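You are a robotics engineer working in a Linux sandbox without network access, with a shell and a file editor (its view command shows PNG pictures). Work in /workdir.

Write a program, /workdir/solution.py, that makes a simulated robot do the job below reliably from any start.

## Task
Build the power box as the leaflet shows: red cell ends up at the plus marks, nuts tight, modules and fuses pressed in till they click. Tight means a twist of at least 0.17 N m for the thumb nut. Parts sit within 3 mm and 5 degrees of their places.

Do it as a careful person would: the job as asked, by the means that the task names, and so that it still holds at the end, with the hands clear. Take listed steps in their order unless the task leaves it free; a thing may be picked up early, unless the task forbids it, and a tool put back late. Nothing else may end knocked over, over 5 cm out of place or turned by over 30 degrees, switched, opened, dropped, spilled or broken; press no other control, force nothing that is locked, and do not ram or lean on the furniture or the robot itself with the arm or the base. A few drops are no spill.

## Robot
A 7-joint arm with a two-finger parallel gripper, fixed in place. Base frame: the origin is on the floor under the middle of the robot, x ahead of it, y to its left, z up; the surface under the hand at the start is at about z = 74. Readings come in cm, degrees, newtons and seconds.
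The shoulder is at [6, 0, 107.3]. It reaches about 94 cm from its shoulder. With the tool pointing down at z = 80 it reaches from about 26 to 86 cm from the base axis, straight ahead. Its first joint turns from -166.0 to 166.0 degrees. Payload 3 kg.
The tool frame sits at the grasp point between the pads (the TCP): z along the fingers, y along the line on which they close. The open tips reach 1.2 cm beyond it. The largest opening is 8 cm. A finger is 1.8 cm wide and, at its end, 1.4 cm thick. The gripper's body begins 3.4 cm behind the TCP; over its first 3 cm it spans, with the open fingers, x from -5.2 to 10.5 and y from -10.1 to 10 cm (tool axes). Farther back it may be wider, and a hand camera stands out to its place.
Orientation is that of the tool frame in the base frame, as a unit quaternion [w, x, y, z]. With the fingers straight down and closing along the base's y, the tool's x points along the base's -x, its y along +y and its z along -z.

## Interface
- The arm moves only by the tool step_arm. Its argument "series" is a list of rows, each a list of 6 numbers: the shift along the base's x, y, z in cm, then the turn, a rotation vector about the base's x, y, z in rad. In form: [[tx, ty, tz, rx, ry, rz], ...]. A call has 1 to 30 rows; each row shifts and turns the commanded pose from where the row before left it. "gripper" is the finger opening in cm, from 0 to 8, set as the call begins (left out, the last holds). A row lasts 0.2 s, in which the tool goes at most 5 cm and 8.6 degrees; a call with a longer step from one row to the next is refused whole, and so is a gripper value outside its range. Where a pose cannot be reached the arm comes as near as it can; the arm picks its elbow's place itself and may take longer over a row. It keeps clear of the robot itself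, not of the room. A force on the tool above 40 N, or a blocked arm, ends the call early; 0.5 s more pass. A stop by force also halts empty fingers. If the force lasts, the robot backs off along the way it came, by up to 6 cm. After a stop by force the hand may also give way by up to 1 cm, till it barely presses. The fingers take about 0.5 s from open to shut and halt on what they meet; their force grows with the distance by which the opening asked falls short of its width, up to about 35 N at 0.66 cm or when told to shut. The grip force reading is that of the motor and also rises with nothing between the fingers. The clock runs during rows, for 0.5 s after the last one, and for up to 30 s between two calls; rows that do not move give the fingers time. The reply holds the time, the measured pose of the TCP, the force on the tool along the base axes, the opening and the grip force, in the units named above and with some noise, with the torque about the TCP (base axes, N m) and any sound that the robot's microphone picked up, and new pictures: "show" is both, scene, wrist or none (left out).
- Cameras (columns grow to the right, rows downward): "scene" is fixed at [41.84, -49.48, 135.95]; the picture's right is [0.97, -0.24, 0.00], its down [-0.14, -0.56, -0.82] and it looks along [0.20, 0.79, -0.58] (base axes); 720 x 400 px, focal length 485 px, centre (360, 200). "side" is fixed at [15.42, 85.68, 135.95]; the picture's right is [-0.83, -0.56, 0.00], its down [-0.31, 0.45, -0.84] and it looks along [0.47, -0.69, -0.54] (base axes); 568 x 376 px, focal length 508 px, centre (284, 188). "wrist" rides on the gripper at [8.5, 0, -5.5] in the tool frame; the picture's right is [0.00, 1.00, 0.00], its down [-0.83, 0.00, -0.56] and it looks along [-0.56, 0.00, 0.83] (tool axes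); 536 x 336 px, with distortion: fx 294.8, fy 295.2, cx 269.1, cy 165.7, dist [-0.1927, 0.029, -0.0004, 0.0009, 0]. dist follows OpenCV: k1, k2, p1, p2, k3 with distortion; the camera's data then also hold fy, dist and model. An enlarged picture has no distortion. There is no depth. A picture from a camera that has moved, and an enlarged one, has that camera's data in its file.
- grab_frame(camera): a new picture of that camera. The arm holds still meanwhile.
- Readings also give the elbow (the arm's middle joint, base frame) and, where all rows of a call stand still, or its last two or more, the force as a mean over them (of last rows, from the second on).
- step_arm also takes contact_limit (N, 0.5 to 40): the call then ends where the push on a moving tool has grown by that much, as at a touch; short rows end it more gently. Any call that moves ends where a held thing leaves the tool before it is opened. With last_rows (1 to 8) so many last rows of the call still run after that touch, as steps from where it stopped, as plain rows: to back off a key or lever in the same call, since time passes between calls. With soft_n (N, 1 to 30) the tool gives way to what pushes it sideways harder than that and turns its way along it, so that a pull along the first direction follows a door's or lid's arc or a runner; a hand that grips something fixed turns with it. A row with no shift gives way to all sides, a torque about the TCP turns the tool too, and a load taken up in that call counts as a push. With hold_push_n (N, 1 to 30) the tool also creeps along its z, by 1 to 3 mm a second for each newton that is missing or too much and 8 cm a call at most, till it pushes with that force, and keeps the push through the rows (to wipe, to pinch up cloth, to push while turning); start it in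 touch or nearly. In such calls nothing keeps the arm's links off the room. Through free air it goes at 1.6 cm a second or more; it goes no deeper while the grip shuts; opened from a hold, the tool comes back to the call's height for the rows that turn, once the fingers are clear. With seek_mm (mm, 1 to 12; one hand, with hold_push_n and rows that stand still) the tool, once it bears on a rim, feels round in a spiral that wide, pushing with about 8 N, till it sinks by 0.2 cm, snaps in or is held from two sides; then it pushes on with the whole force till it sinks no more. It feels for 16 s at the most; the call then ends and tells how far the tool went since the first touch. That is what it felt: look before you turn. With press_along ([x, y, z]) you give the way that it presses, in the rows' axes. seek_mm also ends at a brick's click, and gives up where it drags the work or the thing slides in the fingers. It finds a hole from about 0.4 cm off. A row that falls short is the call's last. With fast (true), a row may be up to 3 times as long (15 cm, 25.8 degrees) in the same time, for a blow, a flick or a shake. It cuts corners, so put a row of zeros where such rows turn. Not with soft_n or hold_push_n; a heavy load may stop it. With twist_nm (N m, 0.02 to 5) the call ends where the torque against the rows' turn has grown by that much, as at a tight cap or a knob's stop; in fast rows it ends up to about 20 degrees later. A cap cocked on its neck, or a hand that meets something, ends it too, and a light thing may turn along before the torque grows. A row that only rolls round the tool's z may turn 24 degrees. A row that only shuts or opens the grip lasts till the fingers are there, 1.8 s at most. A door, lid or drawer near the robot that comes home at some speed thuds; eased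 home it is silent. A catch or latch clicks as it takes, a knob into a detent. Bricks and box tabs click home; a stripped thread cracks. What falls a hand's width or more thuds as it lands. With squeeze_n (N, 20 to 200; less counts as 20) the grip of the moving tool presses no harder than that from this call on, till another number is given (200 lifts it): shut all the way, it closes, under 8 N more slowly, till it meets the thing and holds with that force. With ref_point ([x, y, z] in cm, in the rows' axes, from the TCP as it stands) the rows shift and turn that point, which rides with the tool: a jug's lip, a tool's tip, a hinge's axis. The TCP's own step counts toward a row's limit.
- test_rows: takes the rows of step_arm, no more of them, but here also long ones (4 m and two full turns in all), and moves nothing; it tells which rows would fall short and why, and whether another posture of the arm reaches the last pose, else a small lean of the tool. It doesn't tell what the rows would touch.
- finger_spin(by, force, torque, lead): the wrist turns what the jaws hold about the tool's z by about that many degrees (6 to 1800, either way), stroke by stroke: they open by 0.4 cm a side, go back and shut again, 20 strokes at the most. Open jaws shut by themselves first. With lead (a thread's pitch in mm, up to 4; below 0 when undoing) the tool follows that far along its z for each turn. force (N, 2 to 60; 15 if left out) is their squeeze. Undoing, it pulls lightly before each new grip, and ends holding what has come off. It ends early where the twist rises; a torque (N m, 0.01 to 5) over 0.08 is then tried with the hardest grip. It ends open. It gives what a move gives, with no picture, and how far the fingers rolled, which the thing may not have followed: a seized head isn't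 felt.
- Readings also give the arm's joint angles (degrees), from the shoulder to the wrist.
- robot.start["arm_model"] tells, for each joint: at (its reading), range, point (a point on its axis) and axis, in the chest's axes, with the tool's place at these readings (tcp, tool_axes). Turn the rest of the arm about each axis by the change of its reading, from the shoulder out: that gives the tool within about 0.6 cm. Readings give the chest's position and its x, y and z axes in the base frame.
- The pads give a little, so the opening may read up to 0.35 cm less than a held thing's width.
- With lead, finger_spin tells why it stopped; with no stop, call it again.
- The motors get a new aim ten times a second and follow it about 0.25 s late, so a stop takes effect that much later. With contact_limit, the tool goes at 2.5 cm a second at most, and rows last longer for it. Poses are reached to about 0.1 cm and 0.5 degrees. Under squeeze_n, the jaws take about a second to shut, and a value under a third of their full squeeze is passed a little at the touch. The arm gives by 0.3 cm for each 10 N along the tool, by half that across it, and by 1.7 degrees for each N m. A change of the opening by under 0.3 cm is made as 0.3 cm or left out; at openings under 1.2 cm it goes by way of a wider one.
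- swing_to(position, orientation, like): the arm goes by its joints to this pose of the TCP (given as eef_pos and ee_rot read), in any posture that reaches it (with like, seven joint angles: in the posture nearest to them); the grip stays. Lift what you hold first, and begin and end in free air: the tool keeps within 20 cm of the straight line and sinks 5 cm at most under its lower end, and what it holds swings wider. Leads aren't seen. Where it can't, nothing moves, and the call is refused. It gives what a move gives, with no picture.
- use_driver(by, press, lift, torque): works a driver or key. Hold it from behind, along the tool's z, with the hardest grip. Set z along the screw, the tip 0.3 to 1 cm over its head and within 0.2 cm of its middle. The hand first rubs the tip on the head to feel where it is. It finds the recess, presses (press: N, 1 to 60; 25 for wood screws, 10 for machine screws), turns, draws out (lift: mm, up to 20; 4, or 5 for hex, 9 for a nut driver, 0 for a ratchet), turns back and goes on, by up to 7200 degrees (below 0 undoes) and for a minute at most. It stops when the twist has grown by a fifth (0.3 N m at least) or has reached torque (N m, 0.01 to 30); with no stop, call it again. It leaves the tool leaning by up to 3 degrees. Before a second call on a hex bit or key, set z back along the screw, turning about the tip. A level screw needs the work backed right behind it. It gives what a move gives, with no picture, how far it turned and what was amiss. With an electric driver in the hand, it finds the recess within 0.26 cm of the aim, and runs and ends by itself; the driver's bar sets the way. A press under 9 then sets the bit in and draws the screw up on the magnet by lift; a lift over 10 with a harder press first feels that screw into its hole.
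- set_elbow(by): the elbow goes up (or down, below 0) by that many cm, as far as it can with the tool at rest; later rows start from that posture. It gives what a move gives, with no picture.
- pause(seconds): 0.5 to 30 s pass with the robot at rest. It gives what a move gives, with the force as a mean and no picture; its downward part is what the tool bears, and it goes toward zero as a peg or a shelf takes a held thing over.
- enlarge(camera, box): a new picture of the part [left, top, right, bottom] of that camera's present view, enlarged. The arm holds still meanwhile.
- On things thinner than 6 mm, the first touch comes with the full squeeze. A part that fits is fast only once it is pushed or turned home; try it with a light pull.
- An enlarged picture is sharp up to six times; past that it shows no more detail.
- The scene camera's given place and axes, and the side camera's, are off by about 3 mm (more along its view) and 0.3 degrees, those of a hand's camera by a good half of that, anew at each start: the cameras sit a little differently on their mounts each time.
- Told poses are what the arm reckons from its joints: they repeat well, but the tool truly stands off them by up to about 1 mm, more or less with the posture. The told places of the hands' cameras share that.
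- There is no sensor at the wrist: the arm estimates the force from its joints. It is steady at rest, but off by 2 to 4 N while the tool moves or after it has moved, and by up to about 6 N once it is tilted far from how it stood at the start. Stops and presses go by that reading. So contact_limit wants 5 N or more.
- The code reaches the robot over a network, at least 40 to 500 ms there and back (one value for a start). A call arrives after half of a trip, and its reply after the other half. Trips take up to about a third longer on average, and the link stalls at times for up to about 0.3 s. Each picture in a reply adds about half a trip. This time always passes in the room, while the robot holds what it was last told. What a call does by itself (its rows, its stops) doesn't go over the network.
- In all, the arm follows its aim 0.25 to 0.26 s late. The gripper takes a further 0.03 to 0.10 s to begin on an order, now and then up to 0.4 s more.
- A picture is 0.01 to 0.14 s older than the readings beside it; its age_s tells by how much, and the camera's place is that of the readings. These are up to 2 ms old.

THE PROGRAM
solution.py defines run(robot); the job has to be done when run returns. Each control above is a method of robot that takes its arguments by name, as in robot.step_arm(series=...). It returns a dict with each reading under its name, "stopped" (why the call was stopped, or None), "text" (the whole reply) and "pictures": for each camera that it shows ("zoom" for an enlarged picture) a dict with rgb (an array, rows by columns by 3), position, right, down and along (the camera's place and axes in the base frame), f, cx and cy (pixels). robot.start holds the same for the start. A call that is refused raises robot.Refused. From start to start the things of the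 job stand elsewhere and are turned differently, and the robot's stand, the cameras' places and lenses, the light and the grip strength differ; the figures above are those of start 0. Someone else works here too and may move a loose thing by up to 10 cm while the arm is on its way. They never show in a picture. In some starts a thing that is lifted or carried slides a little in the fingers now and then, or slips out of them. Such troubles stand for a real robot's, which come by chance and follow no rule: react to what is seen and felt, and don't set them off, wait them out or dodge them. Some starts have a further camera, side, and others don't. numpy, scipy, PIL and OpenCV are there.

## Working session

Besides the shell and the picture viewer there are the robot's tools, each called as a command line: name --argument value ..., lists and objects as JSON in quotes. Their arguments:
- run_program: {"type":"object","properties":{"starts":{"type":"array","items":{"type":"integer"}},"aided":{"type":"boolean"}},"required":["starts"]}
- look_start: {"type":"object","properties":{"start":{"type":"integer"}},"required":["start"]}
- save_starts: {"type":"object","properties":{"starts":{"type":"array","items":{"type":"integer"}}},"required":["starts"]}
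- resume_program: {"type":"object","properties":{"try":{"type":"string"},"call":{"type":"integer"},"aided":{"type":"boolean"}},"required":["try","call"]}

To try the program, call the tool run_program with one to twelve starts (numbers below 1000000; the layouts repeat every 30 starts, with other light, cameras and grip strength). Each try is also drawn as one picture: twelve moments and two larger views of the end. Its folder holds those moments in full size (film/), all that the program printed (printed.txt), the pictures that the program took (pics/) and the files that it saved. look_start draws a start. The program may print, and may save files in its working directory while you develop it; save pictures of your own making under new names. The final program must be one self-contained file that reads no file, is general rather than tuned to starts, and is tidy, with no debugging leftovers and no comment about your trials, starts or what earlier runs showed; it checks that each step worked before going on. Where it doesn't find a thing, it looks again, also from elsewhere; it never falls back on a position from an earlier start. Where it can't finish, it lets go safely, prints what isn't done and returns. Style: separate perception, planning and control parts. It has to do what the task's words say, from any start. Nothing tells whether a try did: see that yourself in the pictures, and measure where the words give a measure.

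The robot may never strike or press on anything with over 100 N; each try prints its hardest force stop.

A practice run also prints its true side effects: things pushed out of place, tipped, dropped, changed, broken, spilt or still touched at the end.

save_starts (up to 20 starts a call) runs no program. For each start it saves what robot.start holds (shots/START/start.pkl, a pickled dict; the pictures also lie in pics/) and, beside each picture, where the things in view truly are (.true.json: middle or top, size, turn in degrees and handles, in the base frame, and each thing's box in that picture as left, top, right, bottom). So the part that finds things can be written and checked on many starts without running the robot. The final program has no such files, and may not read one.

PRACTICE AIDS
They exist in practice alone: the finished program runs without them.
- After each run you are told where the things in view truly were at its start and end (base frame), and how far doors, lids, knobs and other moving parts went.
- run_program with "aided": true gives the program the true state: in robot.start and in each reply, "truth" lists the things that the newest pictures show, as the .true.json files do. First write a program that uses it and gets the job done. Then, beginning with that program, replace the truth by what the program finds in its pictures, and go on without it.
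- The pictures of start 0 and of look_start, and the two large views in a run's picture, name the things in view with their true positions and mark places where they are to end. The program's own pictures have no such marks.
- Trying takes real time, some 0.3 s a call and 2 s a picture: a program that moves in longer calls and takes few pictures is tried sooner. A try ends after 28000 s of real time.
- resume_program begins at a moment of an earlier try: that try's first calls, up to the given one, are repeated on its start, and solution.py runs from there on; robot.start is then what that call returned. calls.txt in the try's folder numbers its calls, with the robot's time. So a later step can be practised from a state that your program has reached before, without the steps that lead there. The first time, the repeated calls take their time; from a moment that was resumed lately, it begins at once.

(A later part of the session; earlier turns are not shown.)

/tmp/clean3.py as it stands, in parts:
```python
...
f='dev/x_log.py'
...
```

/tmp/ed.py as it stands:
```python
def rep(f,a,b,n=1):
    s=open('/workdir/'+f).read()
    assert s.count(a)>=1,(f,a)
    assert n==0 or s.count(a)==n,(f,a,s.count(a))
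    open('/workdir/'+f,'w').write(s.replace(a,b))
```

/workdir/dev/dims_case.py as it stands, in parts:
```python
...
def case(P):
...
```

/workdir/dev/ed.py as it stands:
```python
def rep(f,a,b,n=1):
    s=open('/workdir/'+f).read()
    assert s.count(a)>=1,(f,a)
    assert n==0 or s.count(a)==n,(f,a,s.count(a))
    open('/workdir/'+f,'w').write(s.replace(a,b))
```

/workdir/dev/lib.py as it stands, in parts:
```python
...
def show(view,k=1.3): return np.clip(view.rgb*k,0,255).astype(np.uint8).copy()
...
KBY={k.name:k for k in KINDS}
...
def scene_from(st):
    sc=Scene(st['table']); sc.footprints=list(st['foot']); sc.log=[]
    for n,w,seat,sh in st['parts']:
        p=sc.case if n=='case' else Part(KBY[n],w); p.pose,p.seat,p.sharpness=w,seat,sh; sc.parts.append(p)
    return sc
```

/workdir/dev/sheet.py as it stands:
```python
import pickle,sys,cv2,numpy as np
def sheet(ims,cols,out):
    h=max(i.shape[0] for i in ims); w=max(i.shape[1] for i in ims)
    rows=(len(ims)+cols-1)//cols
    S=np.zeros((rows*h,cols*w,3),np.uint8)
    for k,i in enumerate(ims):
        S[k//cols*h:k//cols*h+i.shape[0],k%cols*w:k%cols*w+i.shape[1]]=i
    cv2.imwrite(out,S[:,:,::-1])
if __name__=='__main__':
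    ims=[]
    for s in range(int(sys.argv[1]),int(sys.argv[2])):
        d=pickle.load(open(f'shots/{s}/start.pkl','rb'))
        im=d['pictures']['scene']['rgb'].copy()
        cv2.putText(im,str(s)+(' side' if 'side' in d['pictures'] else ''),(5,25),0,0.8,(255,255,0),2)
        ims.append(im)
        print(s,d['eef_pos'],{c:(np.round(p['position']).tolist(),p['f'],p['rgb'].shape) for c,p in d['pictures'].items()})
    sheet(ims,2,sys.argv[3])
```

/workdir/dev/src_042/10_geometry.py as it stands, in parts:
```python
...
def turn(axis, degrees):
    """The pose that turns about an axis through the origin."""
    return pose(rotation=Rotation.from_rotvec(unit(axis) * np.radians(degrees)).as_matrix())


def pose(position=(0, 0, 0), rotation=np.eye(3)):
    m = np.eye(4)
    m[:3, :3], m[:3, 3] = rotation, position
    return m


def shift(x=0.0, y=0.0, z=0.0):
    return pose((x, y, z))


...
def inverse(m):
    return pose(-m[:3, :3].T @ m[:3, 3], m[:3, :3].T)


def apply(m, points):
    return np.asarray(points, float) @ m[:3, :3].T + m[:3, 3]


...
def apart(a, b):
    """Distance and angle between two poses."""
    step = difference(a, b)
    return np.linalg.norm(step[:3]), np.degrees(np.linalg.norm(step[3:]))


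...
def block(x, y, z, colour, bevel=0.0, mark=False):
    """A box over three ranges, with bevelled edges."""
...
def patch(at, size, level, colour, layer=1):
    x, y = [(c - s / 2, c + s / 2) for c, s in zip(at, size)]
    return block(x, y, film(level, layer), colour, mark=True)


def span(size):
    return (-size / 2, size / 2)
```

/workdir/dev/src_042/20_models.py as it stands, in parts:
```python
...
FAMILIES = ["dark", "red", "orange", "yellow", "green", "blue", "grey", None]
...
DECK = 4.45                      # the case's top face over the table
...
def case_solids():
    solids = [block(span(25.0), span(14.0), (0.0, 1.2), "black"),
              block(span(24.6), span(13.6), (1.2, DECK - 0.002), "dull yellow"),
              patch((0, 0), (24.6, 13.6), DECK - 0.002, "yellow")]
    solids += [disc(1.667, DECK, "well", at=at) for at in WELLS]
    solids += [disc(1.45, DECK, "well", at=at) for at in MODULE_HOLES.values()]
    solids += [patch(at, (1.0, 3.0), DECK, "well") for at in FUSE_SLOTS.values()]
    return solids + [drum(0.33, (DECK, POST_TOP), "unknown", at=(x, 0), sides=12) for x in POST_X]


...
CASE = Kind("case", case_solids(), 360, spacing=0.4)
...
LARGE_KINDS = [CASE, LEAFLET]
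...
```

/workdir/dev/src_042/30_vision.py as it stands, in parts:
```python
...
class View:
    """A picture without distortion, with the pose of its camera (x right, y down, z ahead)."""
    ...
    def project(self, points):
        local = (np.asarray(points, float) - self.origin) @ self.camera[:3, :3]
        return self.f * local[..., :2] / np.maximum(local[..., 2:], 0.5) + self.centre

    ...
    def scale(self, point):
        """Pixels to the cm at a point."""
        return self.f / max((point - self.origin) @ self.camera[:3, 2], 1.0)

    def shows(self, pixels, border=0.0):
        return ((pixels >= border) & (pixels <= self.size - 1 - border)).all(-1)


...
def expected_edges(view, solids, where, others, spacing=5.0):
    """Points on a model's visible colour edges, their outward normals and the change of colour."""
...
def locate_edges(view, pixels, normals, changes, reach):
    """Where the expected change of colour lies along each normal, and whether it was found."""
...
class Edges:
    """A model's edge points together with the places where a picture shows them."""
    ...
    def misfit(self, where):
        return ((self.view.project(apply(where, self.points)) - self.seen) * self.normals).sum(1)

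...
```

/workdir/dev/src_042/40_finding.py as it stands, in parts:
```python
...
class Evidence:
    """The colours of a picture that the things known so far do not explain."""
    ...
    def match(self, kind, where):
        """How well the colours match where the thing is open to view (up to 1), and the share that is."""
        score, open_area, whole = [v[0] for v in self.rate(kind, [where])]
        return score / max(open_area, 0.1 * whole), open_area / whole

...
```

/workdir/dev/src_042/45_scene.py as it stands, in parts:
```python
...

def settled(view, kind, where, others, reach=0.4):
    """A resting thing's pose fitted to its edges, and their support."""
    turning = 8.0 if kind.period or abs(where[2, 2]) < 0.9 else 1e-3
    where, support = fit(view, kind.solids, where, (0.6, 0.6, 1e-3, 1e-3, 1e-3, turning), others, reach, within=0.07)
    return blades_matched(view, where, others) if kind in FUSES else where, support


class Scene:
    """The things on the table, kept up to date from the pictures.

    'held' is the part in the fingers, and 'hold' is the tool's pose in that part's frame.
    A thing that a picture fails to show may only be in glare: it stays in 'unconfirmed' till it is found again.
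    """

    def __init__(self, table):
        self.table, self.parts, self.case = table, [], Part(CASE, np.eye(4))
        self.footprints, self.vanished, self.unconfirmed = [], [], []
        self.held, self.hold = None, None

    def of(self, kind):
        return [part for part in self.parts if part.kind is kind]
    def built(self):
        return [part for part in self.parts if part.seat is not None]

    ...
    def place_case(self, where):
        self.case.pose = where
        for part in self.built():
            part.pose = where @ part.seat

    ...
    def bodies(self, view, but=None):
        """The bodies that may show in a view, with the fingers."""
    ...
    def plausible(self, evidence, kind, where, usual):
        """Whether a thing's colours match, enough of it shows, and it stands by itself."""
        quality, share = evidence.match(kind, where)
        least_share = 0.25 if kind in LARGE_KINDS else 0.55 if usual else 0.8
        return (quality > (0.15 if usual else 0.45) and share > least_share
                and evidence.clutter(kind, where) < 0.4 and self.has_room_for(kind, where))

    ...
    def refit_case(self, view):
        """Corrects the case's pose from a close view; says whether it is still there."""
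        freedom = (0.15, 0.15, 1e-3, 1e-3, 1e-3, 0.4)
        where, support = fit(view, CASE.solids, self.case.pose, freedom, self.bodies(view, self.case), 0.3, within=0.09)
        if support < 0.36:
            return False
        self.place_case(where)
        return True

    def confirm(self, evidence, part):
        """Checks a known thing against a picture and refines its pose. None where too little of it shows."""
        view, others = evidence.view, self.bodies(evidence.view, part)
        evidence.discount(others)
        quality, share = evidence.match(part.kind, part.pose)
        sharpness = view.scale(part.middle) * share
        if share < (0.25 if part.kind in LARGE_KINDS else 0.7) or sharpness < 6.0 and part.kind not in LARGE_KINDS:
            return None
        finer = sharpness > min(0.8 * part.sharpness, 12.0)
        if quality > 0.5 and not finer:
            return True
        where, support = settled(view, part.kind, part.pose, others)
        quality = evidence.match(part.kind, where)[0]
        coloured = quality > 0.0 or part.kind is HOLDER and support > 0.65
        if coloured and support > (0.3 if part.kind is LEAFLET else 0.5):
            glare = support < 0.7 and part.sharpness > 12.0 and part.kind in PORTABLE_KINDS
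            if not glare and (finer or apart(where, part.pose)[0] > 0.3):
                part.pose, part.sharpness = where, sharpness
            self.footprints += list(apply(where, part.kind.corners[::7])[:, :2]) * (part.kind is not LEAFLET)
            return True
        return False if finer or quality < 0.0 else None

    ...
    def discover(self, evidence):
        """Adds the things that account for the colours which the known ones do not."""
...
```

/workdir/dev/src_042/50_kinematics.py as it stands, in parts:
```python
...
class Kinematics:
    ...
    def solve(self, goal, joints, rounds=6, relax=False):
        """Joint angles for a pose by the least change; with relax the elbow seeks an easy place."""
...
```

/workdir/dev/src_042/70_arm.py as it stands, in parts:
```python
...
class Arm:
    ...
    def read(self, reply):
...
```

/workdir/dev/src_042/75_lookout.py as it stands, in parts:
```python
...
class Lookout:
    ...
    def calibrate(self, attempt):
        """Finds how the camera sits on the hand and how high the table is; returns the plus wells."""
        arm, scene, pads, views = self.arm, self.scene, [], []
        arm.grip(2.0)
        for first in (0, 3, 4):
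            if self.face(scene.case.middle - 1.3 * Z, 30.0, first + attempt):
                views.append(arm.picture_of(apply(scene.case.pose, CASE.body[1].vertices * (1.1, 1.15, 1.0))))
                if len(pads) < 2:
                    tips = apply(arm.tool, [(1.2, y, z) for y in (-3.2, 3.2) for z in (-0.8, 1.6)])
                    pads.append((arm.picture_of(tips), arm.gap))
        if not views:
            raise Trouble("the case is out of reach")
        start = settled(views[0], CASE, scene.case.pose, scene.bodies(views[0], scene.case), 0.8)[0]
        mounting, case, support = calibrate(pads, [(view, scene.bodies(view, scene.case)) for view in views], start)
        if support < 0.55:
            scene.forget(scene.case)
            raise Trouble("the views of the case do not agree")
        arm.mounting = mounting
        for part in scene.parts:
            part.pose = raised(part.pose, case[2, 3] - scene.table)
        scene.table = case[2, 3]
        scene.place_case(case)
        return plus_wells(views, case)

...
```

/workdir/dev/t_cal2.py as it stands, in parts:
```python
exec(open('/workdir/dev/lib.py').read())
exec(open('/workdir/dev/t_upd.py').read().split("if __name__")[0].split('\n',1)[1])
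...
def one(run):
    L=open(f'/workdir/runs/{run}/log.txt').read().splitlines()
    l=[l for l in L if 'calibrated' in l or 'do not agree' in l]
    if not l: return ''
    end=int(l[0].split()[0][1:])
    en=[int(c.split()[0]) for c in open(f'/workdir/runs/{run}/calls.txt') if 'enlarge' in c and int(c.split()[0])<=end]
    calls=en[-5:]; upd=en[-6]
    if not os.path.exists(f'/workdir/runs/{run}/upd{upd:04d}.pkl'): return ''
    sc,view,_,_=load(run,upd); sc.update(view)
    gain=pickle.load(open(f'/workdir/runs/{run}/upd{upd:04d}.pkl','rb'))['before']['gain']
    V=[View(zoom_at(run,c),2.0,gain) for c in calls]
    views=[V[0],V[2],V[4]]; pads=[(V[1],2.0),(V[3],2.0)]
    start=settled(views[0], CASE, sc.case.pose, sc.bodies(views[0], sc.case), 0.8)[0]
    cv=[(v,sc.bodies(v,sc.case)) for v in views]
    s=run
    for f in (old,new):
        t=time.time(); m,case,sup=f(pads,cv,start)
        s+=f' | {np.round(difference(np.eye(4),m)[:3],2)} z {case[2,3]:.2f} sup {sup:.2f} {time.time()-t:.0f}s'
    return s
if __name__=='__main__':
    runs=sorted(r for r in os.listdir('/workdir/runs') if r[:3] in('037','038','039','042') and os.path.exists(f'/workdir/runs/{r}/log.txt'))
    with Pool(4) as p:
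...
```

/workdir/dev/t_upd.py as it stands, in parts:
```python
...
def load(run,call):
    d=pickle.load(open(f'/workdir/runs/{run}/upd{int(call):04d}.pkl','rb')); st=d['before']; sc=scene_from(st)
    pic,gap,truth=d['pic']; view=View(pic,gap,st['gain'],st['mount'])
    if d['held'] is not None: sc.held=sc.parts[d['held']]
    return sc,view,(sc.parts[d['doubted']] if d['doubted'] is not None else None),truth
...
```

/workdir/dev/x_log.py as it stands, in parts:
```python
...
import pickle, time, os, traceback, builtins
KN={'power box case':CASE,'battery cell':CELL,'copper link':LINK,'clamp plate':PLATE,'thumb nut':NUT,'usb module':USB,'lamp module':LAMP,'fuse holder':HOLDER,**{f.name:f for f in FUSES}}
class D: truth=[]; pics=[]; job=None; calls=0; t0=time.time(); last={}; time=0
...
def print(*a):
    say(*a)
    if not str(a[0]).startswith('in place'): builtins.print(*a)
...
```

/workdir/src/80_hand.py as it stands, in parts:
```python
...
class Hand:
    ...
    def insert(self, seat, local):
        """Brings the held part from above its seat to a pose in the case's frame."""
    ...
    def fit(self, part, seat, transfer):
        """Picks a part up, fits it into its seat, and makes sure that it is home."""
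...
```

View /workdir/view/a.png

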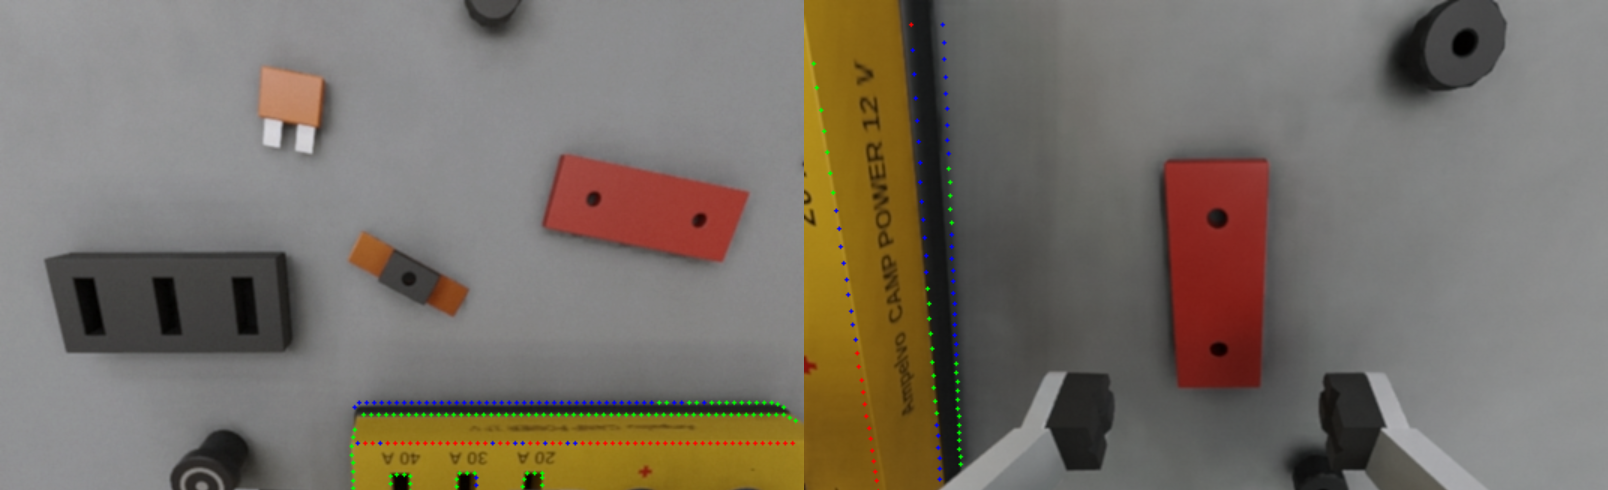

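```bash
cd /workdir && cat > dev/t_refit.py <<'EOF'
exec(open('/workdir/dev/lib.py').read())
from multiprocessing import Pool
cv2.setNumThreads(1)
A=CASE.solids
B=[A[0],block(span(24.6), span(13.6), (1.2, DECK - 0.002), "yellow")]+A[3:]
def one(f):
    (pic,gap,truth),exp,kn,tool,gain,mount,parts=pickle.load(open(f,'rb'))
    T=[t for t in truth if t['name']=='power box case']; C=[w for n,w in parts if n=='case']
    if not T or not C: return None
    c=C[0]; loc=apply(inverse(c),apply(exp,KBY[kn].middle))
    if abs(loc[0])>12 or abs(loc[1])>7: return None
    view=View(pic,gap,gain,mount); others=[view.fingers,(KBY[kn].solids,exp)]+[(KBY[n].solids,w) for n,w in parts if n!='case' and np.linalg.norm(w[:3,3]-c[:3,3])<25]
    out=[f[14:],kn]
    for S in (A,B):
        w,sup=fit(view,S,c,(0.15,0.15,1e-3,1e-3,1e-3,0.4),others,0.3,within=0.09)
        true=shift(*T[0]['centre'][:2],c[2,3])@turn(Z,T[0]['yaw'])
        off=shift(0.8,0.8,0)@c
        out+=[sup,apply(w,loc)[:2]-apply(c,loc)[:2],fit(view,S,off,(0.15,0.15,1e-3,1e-3,1e-3,0.4),others,0.3,within=0.09)[1]]
    return out
if __name__=='__main__':
    F=sorted(glob.glob('/workdir/runs/039_*/hold*.pkl')+glob.glob('/workdir/runs/04[23]_*/hold*.pkl')); F=[f for f in F if '338' not in f.split('/')[3]]
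    with Pool(2) as p: R=[r for r in p.map(one,F) if r]
    pickle.dump(R,open('/tmp/refit.pkl','wb'))
    for k in sorted({r[1] for r in R}):
        Q=[r for r in R if r[1]==k]; d=np.array([np.linalg.norm(r[3]-r[6]) for r in Q])
        print(f'{k:12s} n {len(Q):3d} old sup min {min(r[2] for r in Q):.2f} med {np.median([r[2] for r in Q]):.2f} shifted max {max(r[4] for r in Q):.2f} | new min {min(r[5] for r in Q):.2f} med {np.median([r[5] for r in Q]):.2f} shifted max {max(r[7] for r in Q):.2f} | diff med {np.median(d):.3f} max {d.max():.3f}')
EOF
OMP_NUM_THREADS=1 timeout 550 python3 dev/t_refit.py; grep -n "CASE\.\(body\|solids\)" src/*.py
```

```text
cell         n  91 old sup min 0.70 med 0.92 shifted max 0.35 | new min 0.82 med 0.99 shifted max 0.37 | diff med 0.001 max 0.035
clamp plate  n  26 old sup min 0.82 med 1.00 shifted max 0.87 | new min 0.84 med 1.00 shifted max 0.87 | diff med 0.002 max 0.021
copper link  n  54 old sup min 0.71 med 1.00 shifted max 0.67 | new min 0.91 med 1.00 shifted max 0.67 | diff med 0.000 max 0.043
green fuse   n  26 old sup min 0.83 med 1.00 shifted max 0.21 | new min 0.75 med 1.00 shifted max 0.20 | diff med 0.000 max 0.019
lamp module  n  27 old sup min 0.50 med 0.86 shifted max 0.13 | new min 0.65 med 0.99 shifted max 0.13 | diff med 0.001 max 0.011
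orange fuse  n  27 old sup min 0.44 med 0.56 shifted max 0.25 | new min 0.60 med 0.64 shifted max 0.07 | diff med 0.005 max 0.166
thumb nut    n  54 old sup min 0.83 med 0.98 shifted max 0.53 | new min 0.91 med 0.99 shifted max 0.53 | diff med 0.001 max 0.013
usb module   n  27 old sup min 0.76 med 0.99 shifted max 0.36 | new min 0.72 med 0.99 shifted max 0.35 | diff med 0.001 max 0.039
yellow fuse  n  27 old sup min 0.85 med 0.99 shifted max 0.26 | new min 0.83 med 0.99 shifted max 0.08 | diff med 0.000 max 0.016
src/35_calibration.py:10:    models += [(view, CASE.solids, others) for view, others in case_views]
src/45_scene.py:192:        where, support = fit(view, CASE.solids, self.case.pose, freedom, self.bodies(view, self.case), 0.3, within=0.09)
src/65_steps.py:196:            if part.seat is None and part is not scene.case and (CASE.body[0].distance(flat) < 1.0).any():
src/75_lookout.py:83:                views.append(arm.picture_of(apply(scene.case.pose, CASE.body[1].vertices * (1.1, 1.15, 1.0))))
```

```bash
cd /workdir && cat > /tmp/t.py <<'EOF'
exec(open('/workdir/dev/t_refit.py').read().split("if __name__")[0])
R=pickle.load(open('/tmp/refit.pkl','rb')); Q=sorted([r for r in R if r[1]=='orange fuse'],key=lambda r:-np.linalg.norm(r[3]-r[6]))
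print([(r[0],np.round(r[3],2).tolist(),np.round(r[6],2).tolist()) for r in Q[:5]])
ims=[]
for r in Q[:2]+Q[10:11]:
    (pic,gap,truth),exp,kn,tool,gain,mount,parts=pickle.load(open('/workdir/runs/'+r[0],'rb'))
    c=[w for n,w in parts if n=='case'][0]
    view=View(pic,gap,gain,mount); others=[view.fingers,(KBY[kn].solids,exp)]+[(KBY[n].solids,w) for n,w in parts if n!='case' and np.linalg.norm(w[:3,3]-c[:3,3])<25]
    col=[]
    for S in (A,B):
        w,sup=fit(view,S,c,(0.15,0.15,1e-3,1e-3,1e-3,0.4),others,0.3,within=0.09)
        p,n,ch,_=expected_edges(view,S,w,others); px=view.project(apply(w,p)); off,found=locate_edges(view,px,n,ch,3.0)
        im=show(view)
        for q,o,f in zip(px,off,found): cv2.circle(im,tuple(q.round().astype(int)),1,(0,255,0) if f and abs(o)<1.3 else (255,0,0) if not f else (0,0,255),-1)
        col.append(im)
    ims.append(np.vstack(col))
Image.fromarray(np.hstack(ims)).save('/workdir/view/a.png')
EOF
python3 /tmp/t.py
```

```text
[('042_start123/hold0361.pkl', [0.06, -0.13], [0.01, 0.03]), ('043_start212/hold0308.pkl', [0.09, -0.11], [0.08, 0.03]), ('039_start130/hold0412.pkl', [-0.0, -0.09], [-0.02, 0.06]), ('043_start275/hold0375.pkl', [0.07, -0.09], [0.06, 0.05]), ('043_start431/hold0351.pkl', [-0.01, -0.11], [-0.02, 0.02])]
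```

View /workdir/view/a.png

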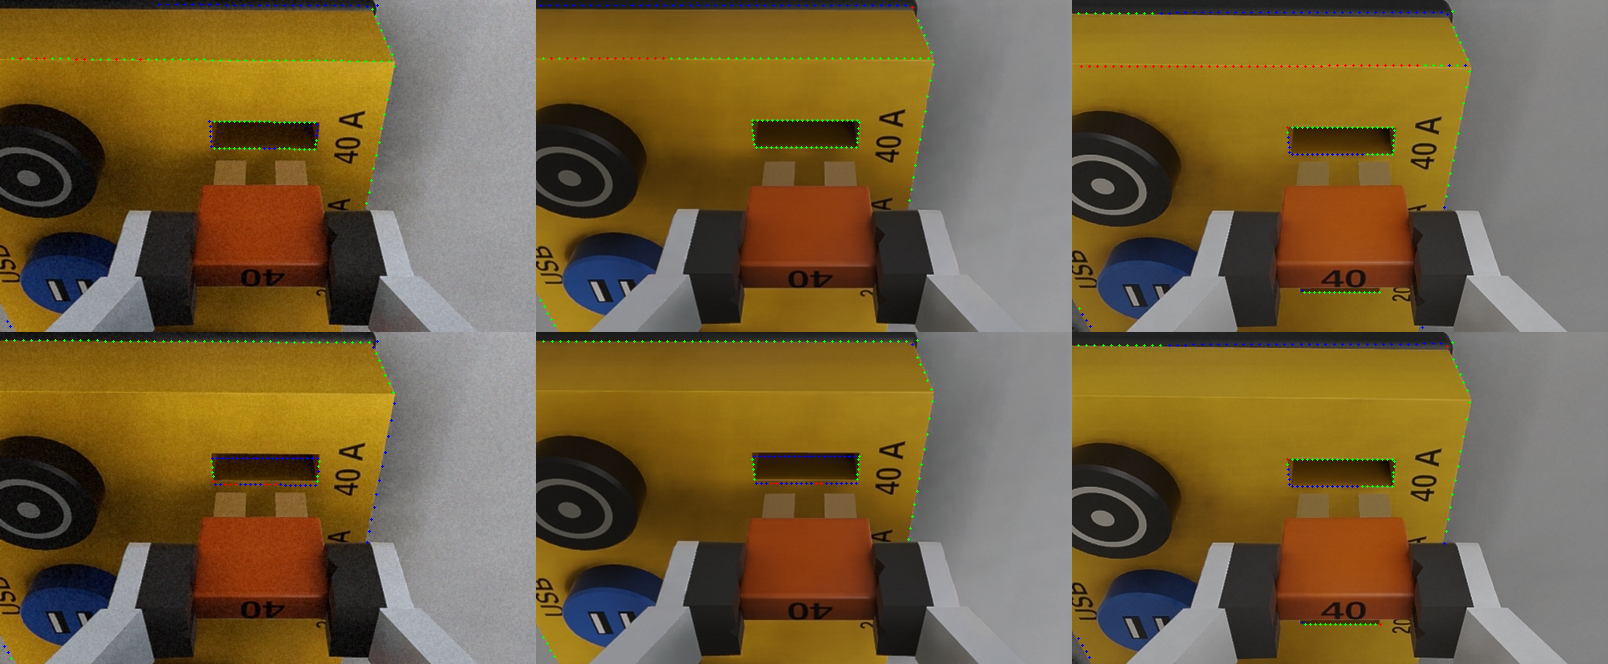

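```bash
cd /workdir && cat > dev/t_base.py <<'EOF'
exec(open('/workdir/dev/lib.py').read())
from multiprocessing import Pool
cv2.setNumThreads(1)
A=CASE.solids
def model(h,L,W,l=24.6,w=13.6,low=0.0): return [block(span(L),span(W),(low,h),"black"),block(span(l), span(w), (h, DECK - 0.002), "yellow")]+A[3:]
TOP=[block(span(25.0),span(14.0),(0,1.2),"unknown"),block(span(24.6), span(13.6), (1.2, DECK - 0.002), "unknown")]+A[2:]
def one(f):
    d=pickle.load(open(f,'rb')); st=d['before']; sc=scene_from(st); pic,gap,truth=d['pic']
    if sc.case not in sc.parts or d['held'] is not None or np.allclose(st['mount'],np.eye(4)): return None
    view=View(pic,gap,st['gain'],st['mount'])
    if view.scale(sc.case.middle)<9 or view.shows(view.project(apply(sc.case.pose,CASE.skin))).mean()<0.75: return None
    others=sc.bodies(view,sc.case)
    w,sup=fit(view,TOP,sc.case.pose,(0.3,0.3,1e-3,1e-3,1e-3,0.5),others,0.3,within=0.06)
    if sup<0.85: return None
    S=model(1.2,25,14); e=Edges(view,S,w,others,6.0)
    off=-e.misfit(w); out=[]
    eye=apply(inverse(w),view.origin)
    for p,n,o,src in zip(e.points,e.normals,off,e.source):
        if src[0]>1: continue
        J=[(view.project(apply(w,p+0.01*a))-view.project(apply(w,p)))@n/0.01 for a in (X*np.sign(p[0]),Y*np.sign(p[1]),Z)]
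        out.append((src[0],*p,*J,o))
    return np.array(out)
if __name__=='__main__':
    F=sorted(glob.glob('/workdir/runs/04[23]_*/upd*.pkl')); F=[f for f in F if '338' not in f.split('/')[3]][::2]
    with Pool(2) as p: R=[r for r in p.map(one,F) if r is not None and len(r)]
    R=np.vstack(R); pickle.dump(R,open('/tmp/base.pkl','wb')); print(len(R))
    for name,m in (('base low',(R[:,0]==0)&(R[:,3]<0.01)),('base top',(R[:,0]==0)&(R[:,3]>1.19)),('wall foot',(R[:,0]==1)&(R[:,3]<1.21)),('wall top',(R[:,0]==1)&(R[:,3]>4.4))):
        for ax,lim in ((1,12.2),(2,6.7)):
            k=m&(np.abs(R[:,ax])>lim)&(np.abs(R[:,3-ax])<(6.5 if ax==1 else 12))
            if k.sum()<20: continue
            J=R[k][:,[3+ax,6]]; y=R[k][:,7]; x=np.zeros(2)
            for _ in range(20):
                wgt=1/(1+((y-J@x)/0.7)**2); x=np.linalg.solve(J.T@(J*wgt[:,None])+1e-3*np.eye(2),J.T@(wgt*y))
            print(name,'xy'[ax-1],k.sum(),'out,up',np.round(x,3),'resid',round(np.median(np.abs(y-J@x)),2),'was',round(np.median(np.abs(y)),2))
EOF
OMP_NUM_THREADS=1 timeout 550 python3 dev/t_base.py
```

```text
1747
base low y 155 out,up [-0.232  0.077] resid 0.38 was 2.62
wall foot y 155 out,up [-0.037  0.178] resid 0.16 was 1.38
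wall top x 557 out,up [-0.011  0.025] resid 0.07 was 0.08
wall top y 790 out,up [ 0.011 -0.02 ] resid 0.07 was 0.06
```

```bash
cd /workdir && sed -i 's/.mean()<0.75: return None/.mean()<0.5: return None/; s/view.scale(sc.case.middle)<9 /view.scale(sc.case.middle)<8 /; s#runs/04\[23\]_\*/upd\*.pkl.))#runs/04[23]_*/upd*.pkl'"'"')+glob.glob('"'"'/workdir/runs/039_*/upd*.pkl'"'"'))#; s/\]\[::2\]$/]/' dev/t_base.py && grep -n "glob" dev/t_base.py && OMP_NUM_THREADS=1 timeout 570 python3 dev/t_base.py
```

```text
24:    F=sorted(glob.glob('/workdir/runs/04[23]_*/upd*.pkl')+glob.glob('/workdir/runs/039_*/upd*.pkl')); F=[f for f in F if '338' not in f.split('/')[3]]
17689
base low x 1289 out,up [-0.057  0.375] resid 0.22 was 1.52
base low y 3589 out,up [-0.065  0.338] resid 0.19 was 2.05
wall foot x 1179 out,up [-0.01   0.222] resid 0.18 was 0.7
wall foot y 3400 out,up [0.015 0.224] resid 0.18 was 0.71
wall top x 2512 out,up [-0.002 -0.006] resid 0.07 was 0.09
wall top y 4477 out,up [ 0.002 -0.   ] resid 0.06 was 0.06
```

```bash
cd /workdir && grep -n "def block" -A12 src/*.py; grep -n "def skin_of" -A22 src/20_models.py
```

```text
src/10_geometry.py:123:def block(x, y, z, colour, bevel=0.0, mark=False):
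src/10_geometry.py-124-    """A box over three ranges, with bevelled edges."""
src/10_geometry.py-125-    middle = np.mean([x, y, z], axis=1)
src/10_geometry.py-126-    half = np.abs(np.diff([x, y, z], axis=1)).ravel() / 2
src/10_geometry.py-127-    signs = np.array(list(itertools.product((-1, 1), repeat=3)))
src/10_geometry.py-128-    insets = bevel * (1 - np.eye(3)) if bevel else np.zeros((1, 3))
src/10_geometry.py-129-    return Solid(np.vstack([middle + signs * (half - inset) for inset in insets]), colour, mark)
src/10_geometry.py-130-
src/10_geometry.py-131-
src/10_geometry.py-132-def drum(radius, z, colour, bevels=(0.0, 0.0), at=(0.0, 0.0), mark=False, sides=32):
src/10_geometry.py-133-    """An upright cylinder over a range of z, with bevelled rims."""
src/10_geometry.py-134-    rings = [(radius, z[0] + bevels[0]), (radius, z[1] - bevels[1])]
src/10_geometry.py-135-    rings += [(radius - bevel, end) for bevel, end in zip(bevels, z) if bevel]
47:def skin_of(solids, spacing):
48-    """Points over a thing's outside, their normals (as long as their areas are large) and their families."""
49-    corners = np.vstack([s.vertices for s in solids])
50-    low, size = corners.min(0), np.ptp(corners, axis=0)
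51-    counts = np.maximum(np.round(size / spacing), 2).astype(int)
52-    points, normals, families = [], [], []
53-    for axis, side in itertools.product(range(3), (-1, 1)):
54-        flat = np.where(np.arange(3) == axis, 1, counts)
55-        origin = low + size / 2 + side * 1e4 * np.eye(3)[axis]
56-        rays = low + (np.indices(flat).reshape(3, -1).T + 0.5) * size / flat - origin
57-        entries = np.array([s.entry(origin, rays) for s in solids])
58-        for ray, entry, solid in zip(rays, entries.min(0), [solids[i] for i in entries.argmin(0)]):
59-            if np.isfinite(entry):
60-                points.append(origin + entry * ray)
61-                normal = solid.planes[np.argmax(solid.planes @ np.r_[points[-1], 1.0]), :3]
62-                normals.append(normal * abs(normal[axis]) * np.prod(size / flat) / size[axis])
63-                families.append(FAMILIES.index(COLOURS[solid.colour][1]))
64-    return np.array(points, np.float32), np.array(normals, np.float32), np.array(families)
65-
66-
67-class Kind:
68-    """One sort of thing: its shape, the ways it can rest, and how many of them there are.
69-
```

```bash
cd /workdir && cat > /tmp/e.py <<'EOF'
import sys; sys.path.insert(0,'/workdir/dev')
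from ed import rep
rep('src/20_models.py','''    solids = [block(span(25.0), span(14.0), (0.0, 1.2), "black"),
              block(span(24.6), span(13.6), (1.2, DECK - 0.002), "dull yellow"),
              patch((0, 0), (24.6, 13.6), DECK - 0.002, "yellow")]
''','''    solids = [block(span(24.88), span(13.88), (0.0, 1.6), "black", 0.35),
              block(span(24.6), span(13.6), (1.42, DECK - 0.002), "yellow")]
''')
EOF
python3 /tmp/e.py
cat > /tmp/t.py <<'EOF'
import re
s=open('/workdir/dev/t_refit.py').read()
s=s.replace('''A=CASE.solids
B=[A[0],block(span(24.6), span(13.6), (1.2, DECK - 0.002), "yellow")]+A[3:]''','''B=CASE.solids
A=[block(span(25.0), span(14.0), (0.0, 1.2), "black"),block(span(24.6), span(13.6), (1.2, DECK - 0.002), "dull yellow"),patch((0, 0), (24.6, 13.6), DECK - 0.002, "yellow")]+B[2:]''')
open('/workdir/dev/t_refit.py','w').write(s)
EOF
python3 /tmp/t.py; OMP_NUM_THREADS=1 timeout 550 python3 dev/t_refit.py
```

```text
cell         n  91 old sup min 0.70 med 0.92 shifted max 0.35 | new min 0.85 med 1.00 shifted max 0.39 | diff med 0.001 max 0.048
clamp plate  n  26 old sup min 0.82 med 1.00 shifted max 0.87 | new min 0.84 med 1.00 shifted max 0.87 | diff med 0.002 max 0.021
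copper link  n  54 old sup min 0.71 med 1.00 shifted max 0.67 | new min 0.91 med 1.00 shifted max 0.67 | diff med 0.000 max 0.045
green fuse   n  26 old sup min 0.83 med 1.00 shifted max 0.21 | new min 0.76 med 1.00 shifted max 0.21 | diff med 0.001 max 0.023
lamp module  n  27 old sup min 0.50 med 0.86 shifted max 0.13 | new min 0.94 med 0.99 shifted max 0.13 | diff med 0.001 max 0.104
orange fuse  n  27 old sup min 0.44 med 0.56 shifted max 0.25 | new min 0.90 med 0.99 shifted max 0.07 | diff med 0.019 max 0.136
thumb nut    n  54 old sup min 0.83 med 0.98 shifted max 0.53 | new min 0.91 med 1.00 shifted max 0.53 | diff med 0.002 max 0.059
usb module   n  27 old sup min 0.76 med 0.99 shifted max 0.36 | new min 0.76 med 0.99 shifted max 0.35 | diff med 0.001 max 0.005
yellow fuse  n  27 old sup min 0.85 med 0.99 shifted max 0.26 | new min 0.83 med 0.99 shifted max 0.13 | diff med 0.000 max 0.016
```

```bash
cd /workdir && cat > /tmp/e.py <<'EOF'
import sys; sys.path.insert(0,'/workdir/dev')
from ed import rep
rep('src/45_scene.py','''def settled(view, kind, where, others, reach=0.4):''','''def shows_pose(view, kind, where):
    """Whether a picture takes in enough of a thing to tell its pose; a strip of the case fits either way round."""
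    return kind is not CASE or view.shows(view.project(apply(where, kind.skin))).mean() > 0.75


def settled(view, kind, where, others, reach=0.4):''')
rep('src/45_scene.py','''        return (quality > (0.15 if usual else 0.45) and share > least_share
                and evidence.clutter''','''        return (quality > (0.15 if usual else 0.45) and share > least_share and shows_pose(evidence.view, kind, where)
                and evidence.clutter''')
rep('src/45_scene.py','''        finer = sharpness > min(0.8 * part.sharpness, 12.0)
''','''        finer = sharpness > min(0.8 * part.sharpness, 12.0) and shows_pose(view, part.kind, part.pose)
''')
rep('src/45_scene.py','''        if support < 0.36:
''','''        if support < 0.55:
''')
EOF
python3 /tmp/e.py; awk 'length>120' src/*.py
cat > dev/t_flip.py <<'EOF'
exec(open('/workdir/dev/lib.py').read())
from multiprocessing import Pool
cv2.setNumThreads(1)
def one(f):
    d=pickle.load(open(f,'rb')); st=d['before']; sc=scene_from(st); pic,gap,truth=d['pic']
    if sc.case not in sc.parts: return None
    if d['held'] is not None: sc.held=sc.parts[d['held']]
    view=View(pic,gap,st['gain'],st['mount']); c=sc.case.pose.copy()
    inp=view.shows(view.project(apply(c,CASE.skin))).mean()
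    if inp<0.15: return None
    ev=Evidence(view,sc.table); ok=sc.confirm(ev,sc.case); moved=apart(c,sc.case.pose); sc.place_case(c)
    o=sc.bodies(view,sc.case); sup=settled(view,CASE,c,o)[1]
    again=None
    if inp>0.6:
        sc.parts.remove(sc.case); sc.suspects=lambda v,w,fam,p:[CASE] if FAMILIES[fam]=='yellow' else []
        sc.discover(ev); again=apart(c,sc.case.pose) if sc.case in sc.parts else 'none'
    return f[14:],round(inp,2),len(sc.built()),ok,np.round(moved,2).tolist(),round(sup,2),again
if __name__=='__main__':
    F=sorted(f for g in sys.argv[1:] for f in glob.glob(f'/workdir/runs/{g}/upd*.pkl')); F=[f for f in F if not('338' in f.split('/')[3] and int(f[-8:-4])>144) and not ('042_start104' in f and int(f[-8:-4])>450)]
    with Pool(2) as p: R=[r for r in p.map(one,F,4) if r]
    pickle.dump(R,open('/tmp/flip.pkl','wb'))
    print(len(R),'views; dropped:',[r for r in R if r[3] is False])
    print('moved',[r for r in R if r[4][0]>0.35 or r[4][1]>0.8])
    W=[r for r in R if r[1]>0.75]; print('whole',len(W),'min sup',sorted(r[5] for r in W)[:8])
    print('not refound',[r[:3]+(r[5],) for r in W if r[6]=='none'])
    print('wrong',[r for r in R if r[6] not in (None,'none') and (r[6][0]>0.6 or r[6][1]>3)])
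EOF
OMP_NUM_THREADS=1 timeout 570 python3 dev/t_flip.py '043_*' '042_*'
```

```text
352 views; dropped: []
moved [('042_start151/upd0187.pkl', np.float64(1.0), 4, True, [0.36, 4.22], np.float64(0.88), (np.float64(0.3586614655286475), np.float64(4.220931964689438))), ('042_start151/upd0263.pkl', np.float64(1.0), 5, True, [0.55, 0.49], np.float64(0.91), (np.float64(0.5457454674011134), np.float64(0.4896259554550871)))]
whole 26 min sup [np.float64(0.88), np.float64(0.9), np.float64(0.91), np.float64(0.95), np.float64(0.96), np.float64(0.97), np.float64(0.97), np.float64(0.97)]
not refound []
wrong [('042_start123/upd0414.pkl', np.float64(0.68), 12, True, [0.0, 0.0], np.float64(1.0), (np.float64(4.857323075872505), np.float64(179.9589947252153))), ('042_start151/upd0187.pkl', np.float64(1.0), 4, True, [0.36, 4.22], np.float64(0.88), (np.float64(0.3586614655286475), np.float64(4.220931964689438))), ('043_start462/upd0162.pkl', np.float64(0.8), 7, True, [0.05, 0.1], np.float64(0.9), (np.float64(0.06053884794140142), np.float64(179.94439227375696)))]
```

```bash
cd /workdir && cat > /tmp/e.py <<'EOF'
import sys; sys.path.insert(0,'/workdir/dev')
from ed import rep
rep('src/45_scene.py','''    'held' is the part in the fingers, and 'hold' is the tool's pose in that part's frame.
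''','''    'held' is the part in the fingers, and 'hold' is the tool's pose in that part's frame.
    'case_way' is the way that the case points, once close views have told its ends apart.
''')
rep('src/45_scene.py','''        self.held, self.hold = None, None
''','''        self.held, self.hold, self.case_way = None, None, np.zeros(3)
''')
rep('src/45_scene.py','''        quality, share = evidence.match(kind, where)
        least_share = 0.25 if kind in LARGE_KINDS else 0.55 if usual else 0.8
        return (quality > (0.15 if usual else 0.45) and share > least_share and shows_pose(evidence.view, kind, where)
''','''        if not shows_pose(evidence.view, kind, where) or kind is CASE and where[:3, 0] @ self.case_way < 0:
            return False
        quality, share = evidence.match(kind, where)
        least_share = 0.25 if kind in LARGE_KINDS else 0.55 if usual else 0.8
        return (quality > (0.15 if usual else 0.45) and share > least_share
''')
rep('src/75_lookout.py','''        start = settled(views[0], CASE, scene.case.pose, scene.bodies(views[0], scene.case), 0.8)[0]
        mounting, case, support = calibrate(pads, [(view, scene.bodies(view, scene.case)) for view in views], start)
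''','''        cases = [(view, scene.bodies(view, scene.case)) for view in views]
        ways = [settled(views[0], CASE, scene.case.pose @ turn(Z, yaw), cases[0][1], 0.8) for yaw in (0, 180)]
        mounting, case, support = calibrate(pads, cases, max(ways, key=lambda result: result[1])[0])
''')
rep('src/75_lookout.py','''        scene.table = case[2, 3]
''','''        scene.table, scene.case_way = case[2, 3], case[:3, 0]
''')
rep('dev/t_flip.py','''        sc.parts.remove(sc.case);''','''        sc.case_way=c[:3,0]; sc.parts.remove(sc.case);''')
rep('dev/t_cal2.py','''    start=settled(views[0], CASE, sc.case.pose, sc.bodies(views[0], sc.case), 0.8)[0]
''','''    ways=[settled(views[0], CASE, sc.case.pose@turn(Z,a), sc.bodies(views[0], sc.case), 0.8) for a in (0,180)]; start=ways[0][0]
''')
rep('dev/t_cal2.py','''    s=run
    for f in (old,new):''','''    s=run+' ways %.2f %.2f'%(ways[0][1],ways[1][1])
    for f in (new,):''')
rep('dev/t_cal2.py',"('037','038','039','042')","('037','038','039','042','043')")
rep('dev/t_cal2.py',"Pool(4)","Pool(2)")
EOF
python3 /tmp/e.py; awk 'length>120' src/*.py; OMP_NUM_THREADS=1 timeout 280 python3 dev/t_flip.py '043_*' '042_*' '039_*' | sed 's/np.float64//g'; OMP_NUM_THREADS=1 timeout 280 python3 dev/t_cal2.py
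```

```text
630 views; dropped: []
moved [('039_start91/upd0183.pkl', (1.0), 4, True, [0.39, 4.04], (0.93), ((0.38951087467257545), (4.037017316093414))), ('042_start151/upd0187.pkl', (1.0), 4, True, [0.36, 4.22], (0.88), ((0.3586614655286475), (4.220931964689438))), ('042_start151/upd0263.pkl', (1.0), 5, True, [0.55, 0.49], (0.91), ((0.5457454674011134), (0.4896259554550871)))]
whole 47 min sup [(0.88), (0.9), (0.91), (0.93), (0.95), (0.96), (0.97), (0.97)]
not refound []
wrong [('039_start62/upd0174.pkl', (0.71), 6, True, [0.0, 0.0], (0.99), ((3.4190661521615273), (0.1982566924284849))), ('039_start62/upd0441.pkl', (0.83), 13, True, [0.04, 0.02], (1.0), ((7.731557569022689), (89.9959928579452))), ('039_start75/upd0460.pkl', (0.75), 13, True, [0.0, 0.0], (1.0), ((4.350421664450624), (0.013988202937037286))), ('039_start91/upd0183.pkl', (1.0), 4, True, [0.39, 4.04], (0.93), ((0.38951087467257545), (4.037017316093414))), ('042_start151/upd0187.pkl', (1.0), 4, True, [0.36, 4.22], (0.88), ((0.3586614655286475), (4.220931964689438)))]
037_start11 ways 1.00 0.45 | [-0.11  0.07 -0.06] z 73.98 sup 0.86 2s
037_start13 ways 0.68 0.28 | [ 0.05 -0.1  -0.53] z 74.07 sup 0.86 2s
037_start14 ways 1.00 0.46 | [0.   0.04 0.1 ] z 73.96 sup 0.90 2s
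037_start9 ways 1.00 0.52 | [-0.17 -0.22  0.05] z 74.08 sup 0.89 2s
038_start15 ways 0.98 0.45 | [ 0.08 -0.21 -0.21] z 74.16 sup 0.86 2s
038_start16 ways 0.88 0.35 | [-0.09  0.1  -0.2 ] z 74.00 sup 0.81 2s
038_start17 ways 1.00 0.51 | [-0.    0.06  0.04] z 74.03 sup 0.74 2s
038_start18 ways 1.00 0.37 | [ 0.02  0.02 -0.03] z 74.09 sup 0.88 2s
039_start127 ways 1.00 0.47 | [ 0.08 -0.13 -0.03] z 74.07 sup 0.86 2s
039_start130 ways 0.88 0.37 | [ 0.11 -0.06 -0.24] z 74.04 sup 0.90 2s
039_start36 ways 0.99 0.48 | [-0.1   0.14  0.09] z 74.03 sup 0.87 2s
039_start38 ways 0.74 0.24 | [ 0.1   0.08 -0.31] z 74.08 sup 0.87 2s
039_start42 ways 0.97 0.52 | [-0.1  -0.09 -0.32] z 74.07 sup 0.90 2s
039_start49 ways 0.57 0.26 | [ 0.09 -0.06  0.31] z 74.04 sup 0.89 2s
039_start62 ways 0.99 0.44 | [-0.13 -0.25 -0.07] z 74.13 sup 0.86 2s
039_start65 ways 1.00 0.48 | [ 0.02 -0.05 -0.13] z 73.97 sup 0.82 2s
039_start74 ways 1.00 0.45 | [ 0.09 -0.07 -0.13] z 74.09 sup 0.91 2s
039_start75 ways 0.81 0.36 | [-0.13 -0.24 -0.42] z 74.10 sup 0.90 2s
039_start91 ways 0.85 0.38 | [ 0.12 -0.18  0.06] z 74.09 sup 0.79 2s
039_start93 ways 0.80 0.25 | [ 0.02 -0.04 -0.33] z 74.07 sup 0.91 2s
042_start104 ways 0.35 0.25 | [-0.13 -0.08  0.53] z 74.11 sup 0.84 2s
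042_start123 ways 1.00 0.46 | [ 0.03 -0.14 -0.28] z 74.19 sup 0.88 2s
042_start151 ways 0.74 0.26 | [-0.12  0.06 -0.37] z 74.10 sup 0.84 2s
042_start66 ways 0.80 0.29 | [ 0.08 -0.08  0.1 ] z 74.13 sup 0.92 2s
043_start104 ways 0.23 0.18 | [-0.12 -0.08  0.53] z 74.13 sup 0.84 2s
043_start180 ways 1.00 0.36 | [-0.04 -0.03 -0.28] z 74.13 sup 0.91 2s
043_start212 ways 0.79 0.23 | [ 0.06 -0.02 -0.29] z 74.01 sup 0.80 2s
043_start244 ways 0.42 0.24 | [ 0.07 -0.07 -0.63] z 74.13 sup 0.90 2s
043_start275 ways 1.00 0.49 | [0.14 0.01 0.03] z 74.07 sup 0.84 2s
043_start307 ways 0.97 0.44 | [0.03 0.03 0.03] z 74.16 sup 0.89 2s
043_start338 ways 0.95 0.28 | [-0.   -0.09 -0.22] z 74.09 sup 0.84 2s
043_start369 ways 1.00 0.52 | [-0.14 -0.09  0.03] z 74.11 sup 0.88 2s
043_start400 ways 0.45 0.26 | [ 0.02 -0.1   0.21] z 74.18 sup 0.85 2s
043_start431 ways 1.00 0.45 | [-0.04  0.15 -0.04] z 73.99 sup 0.85 2s
043_start462 ways 0.99 0.53 | [-0.04 -0.14 -0.08] z 74.09 sup 0.83 2s
043_start493 ways 1.00 0.51 | [0.02 0.03 0.05] z 74.03 sup 0.87 2s
```

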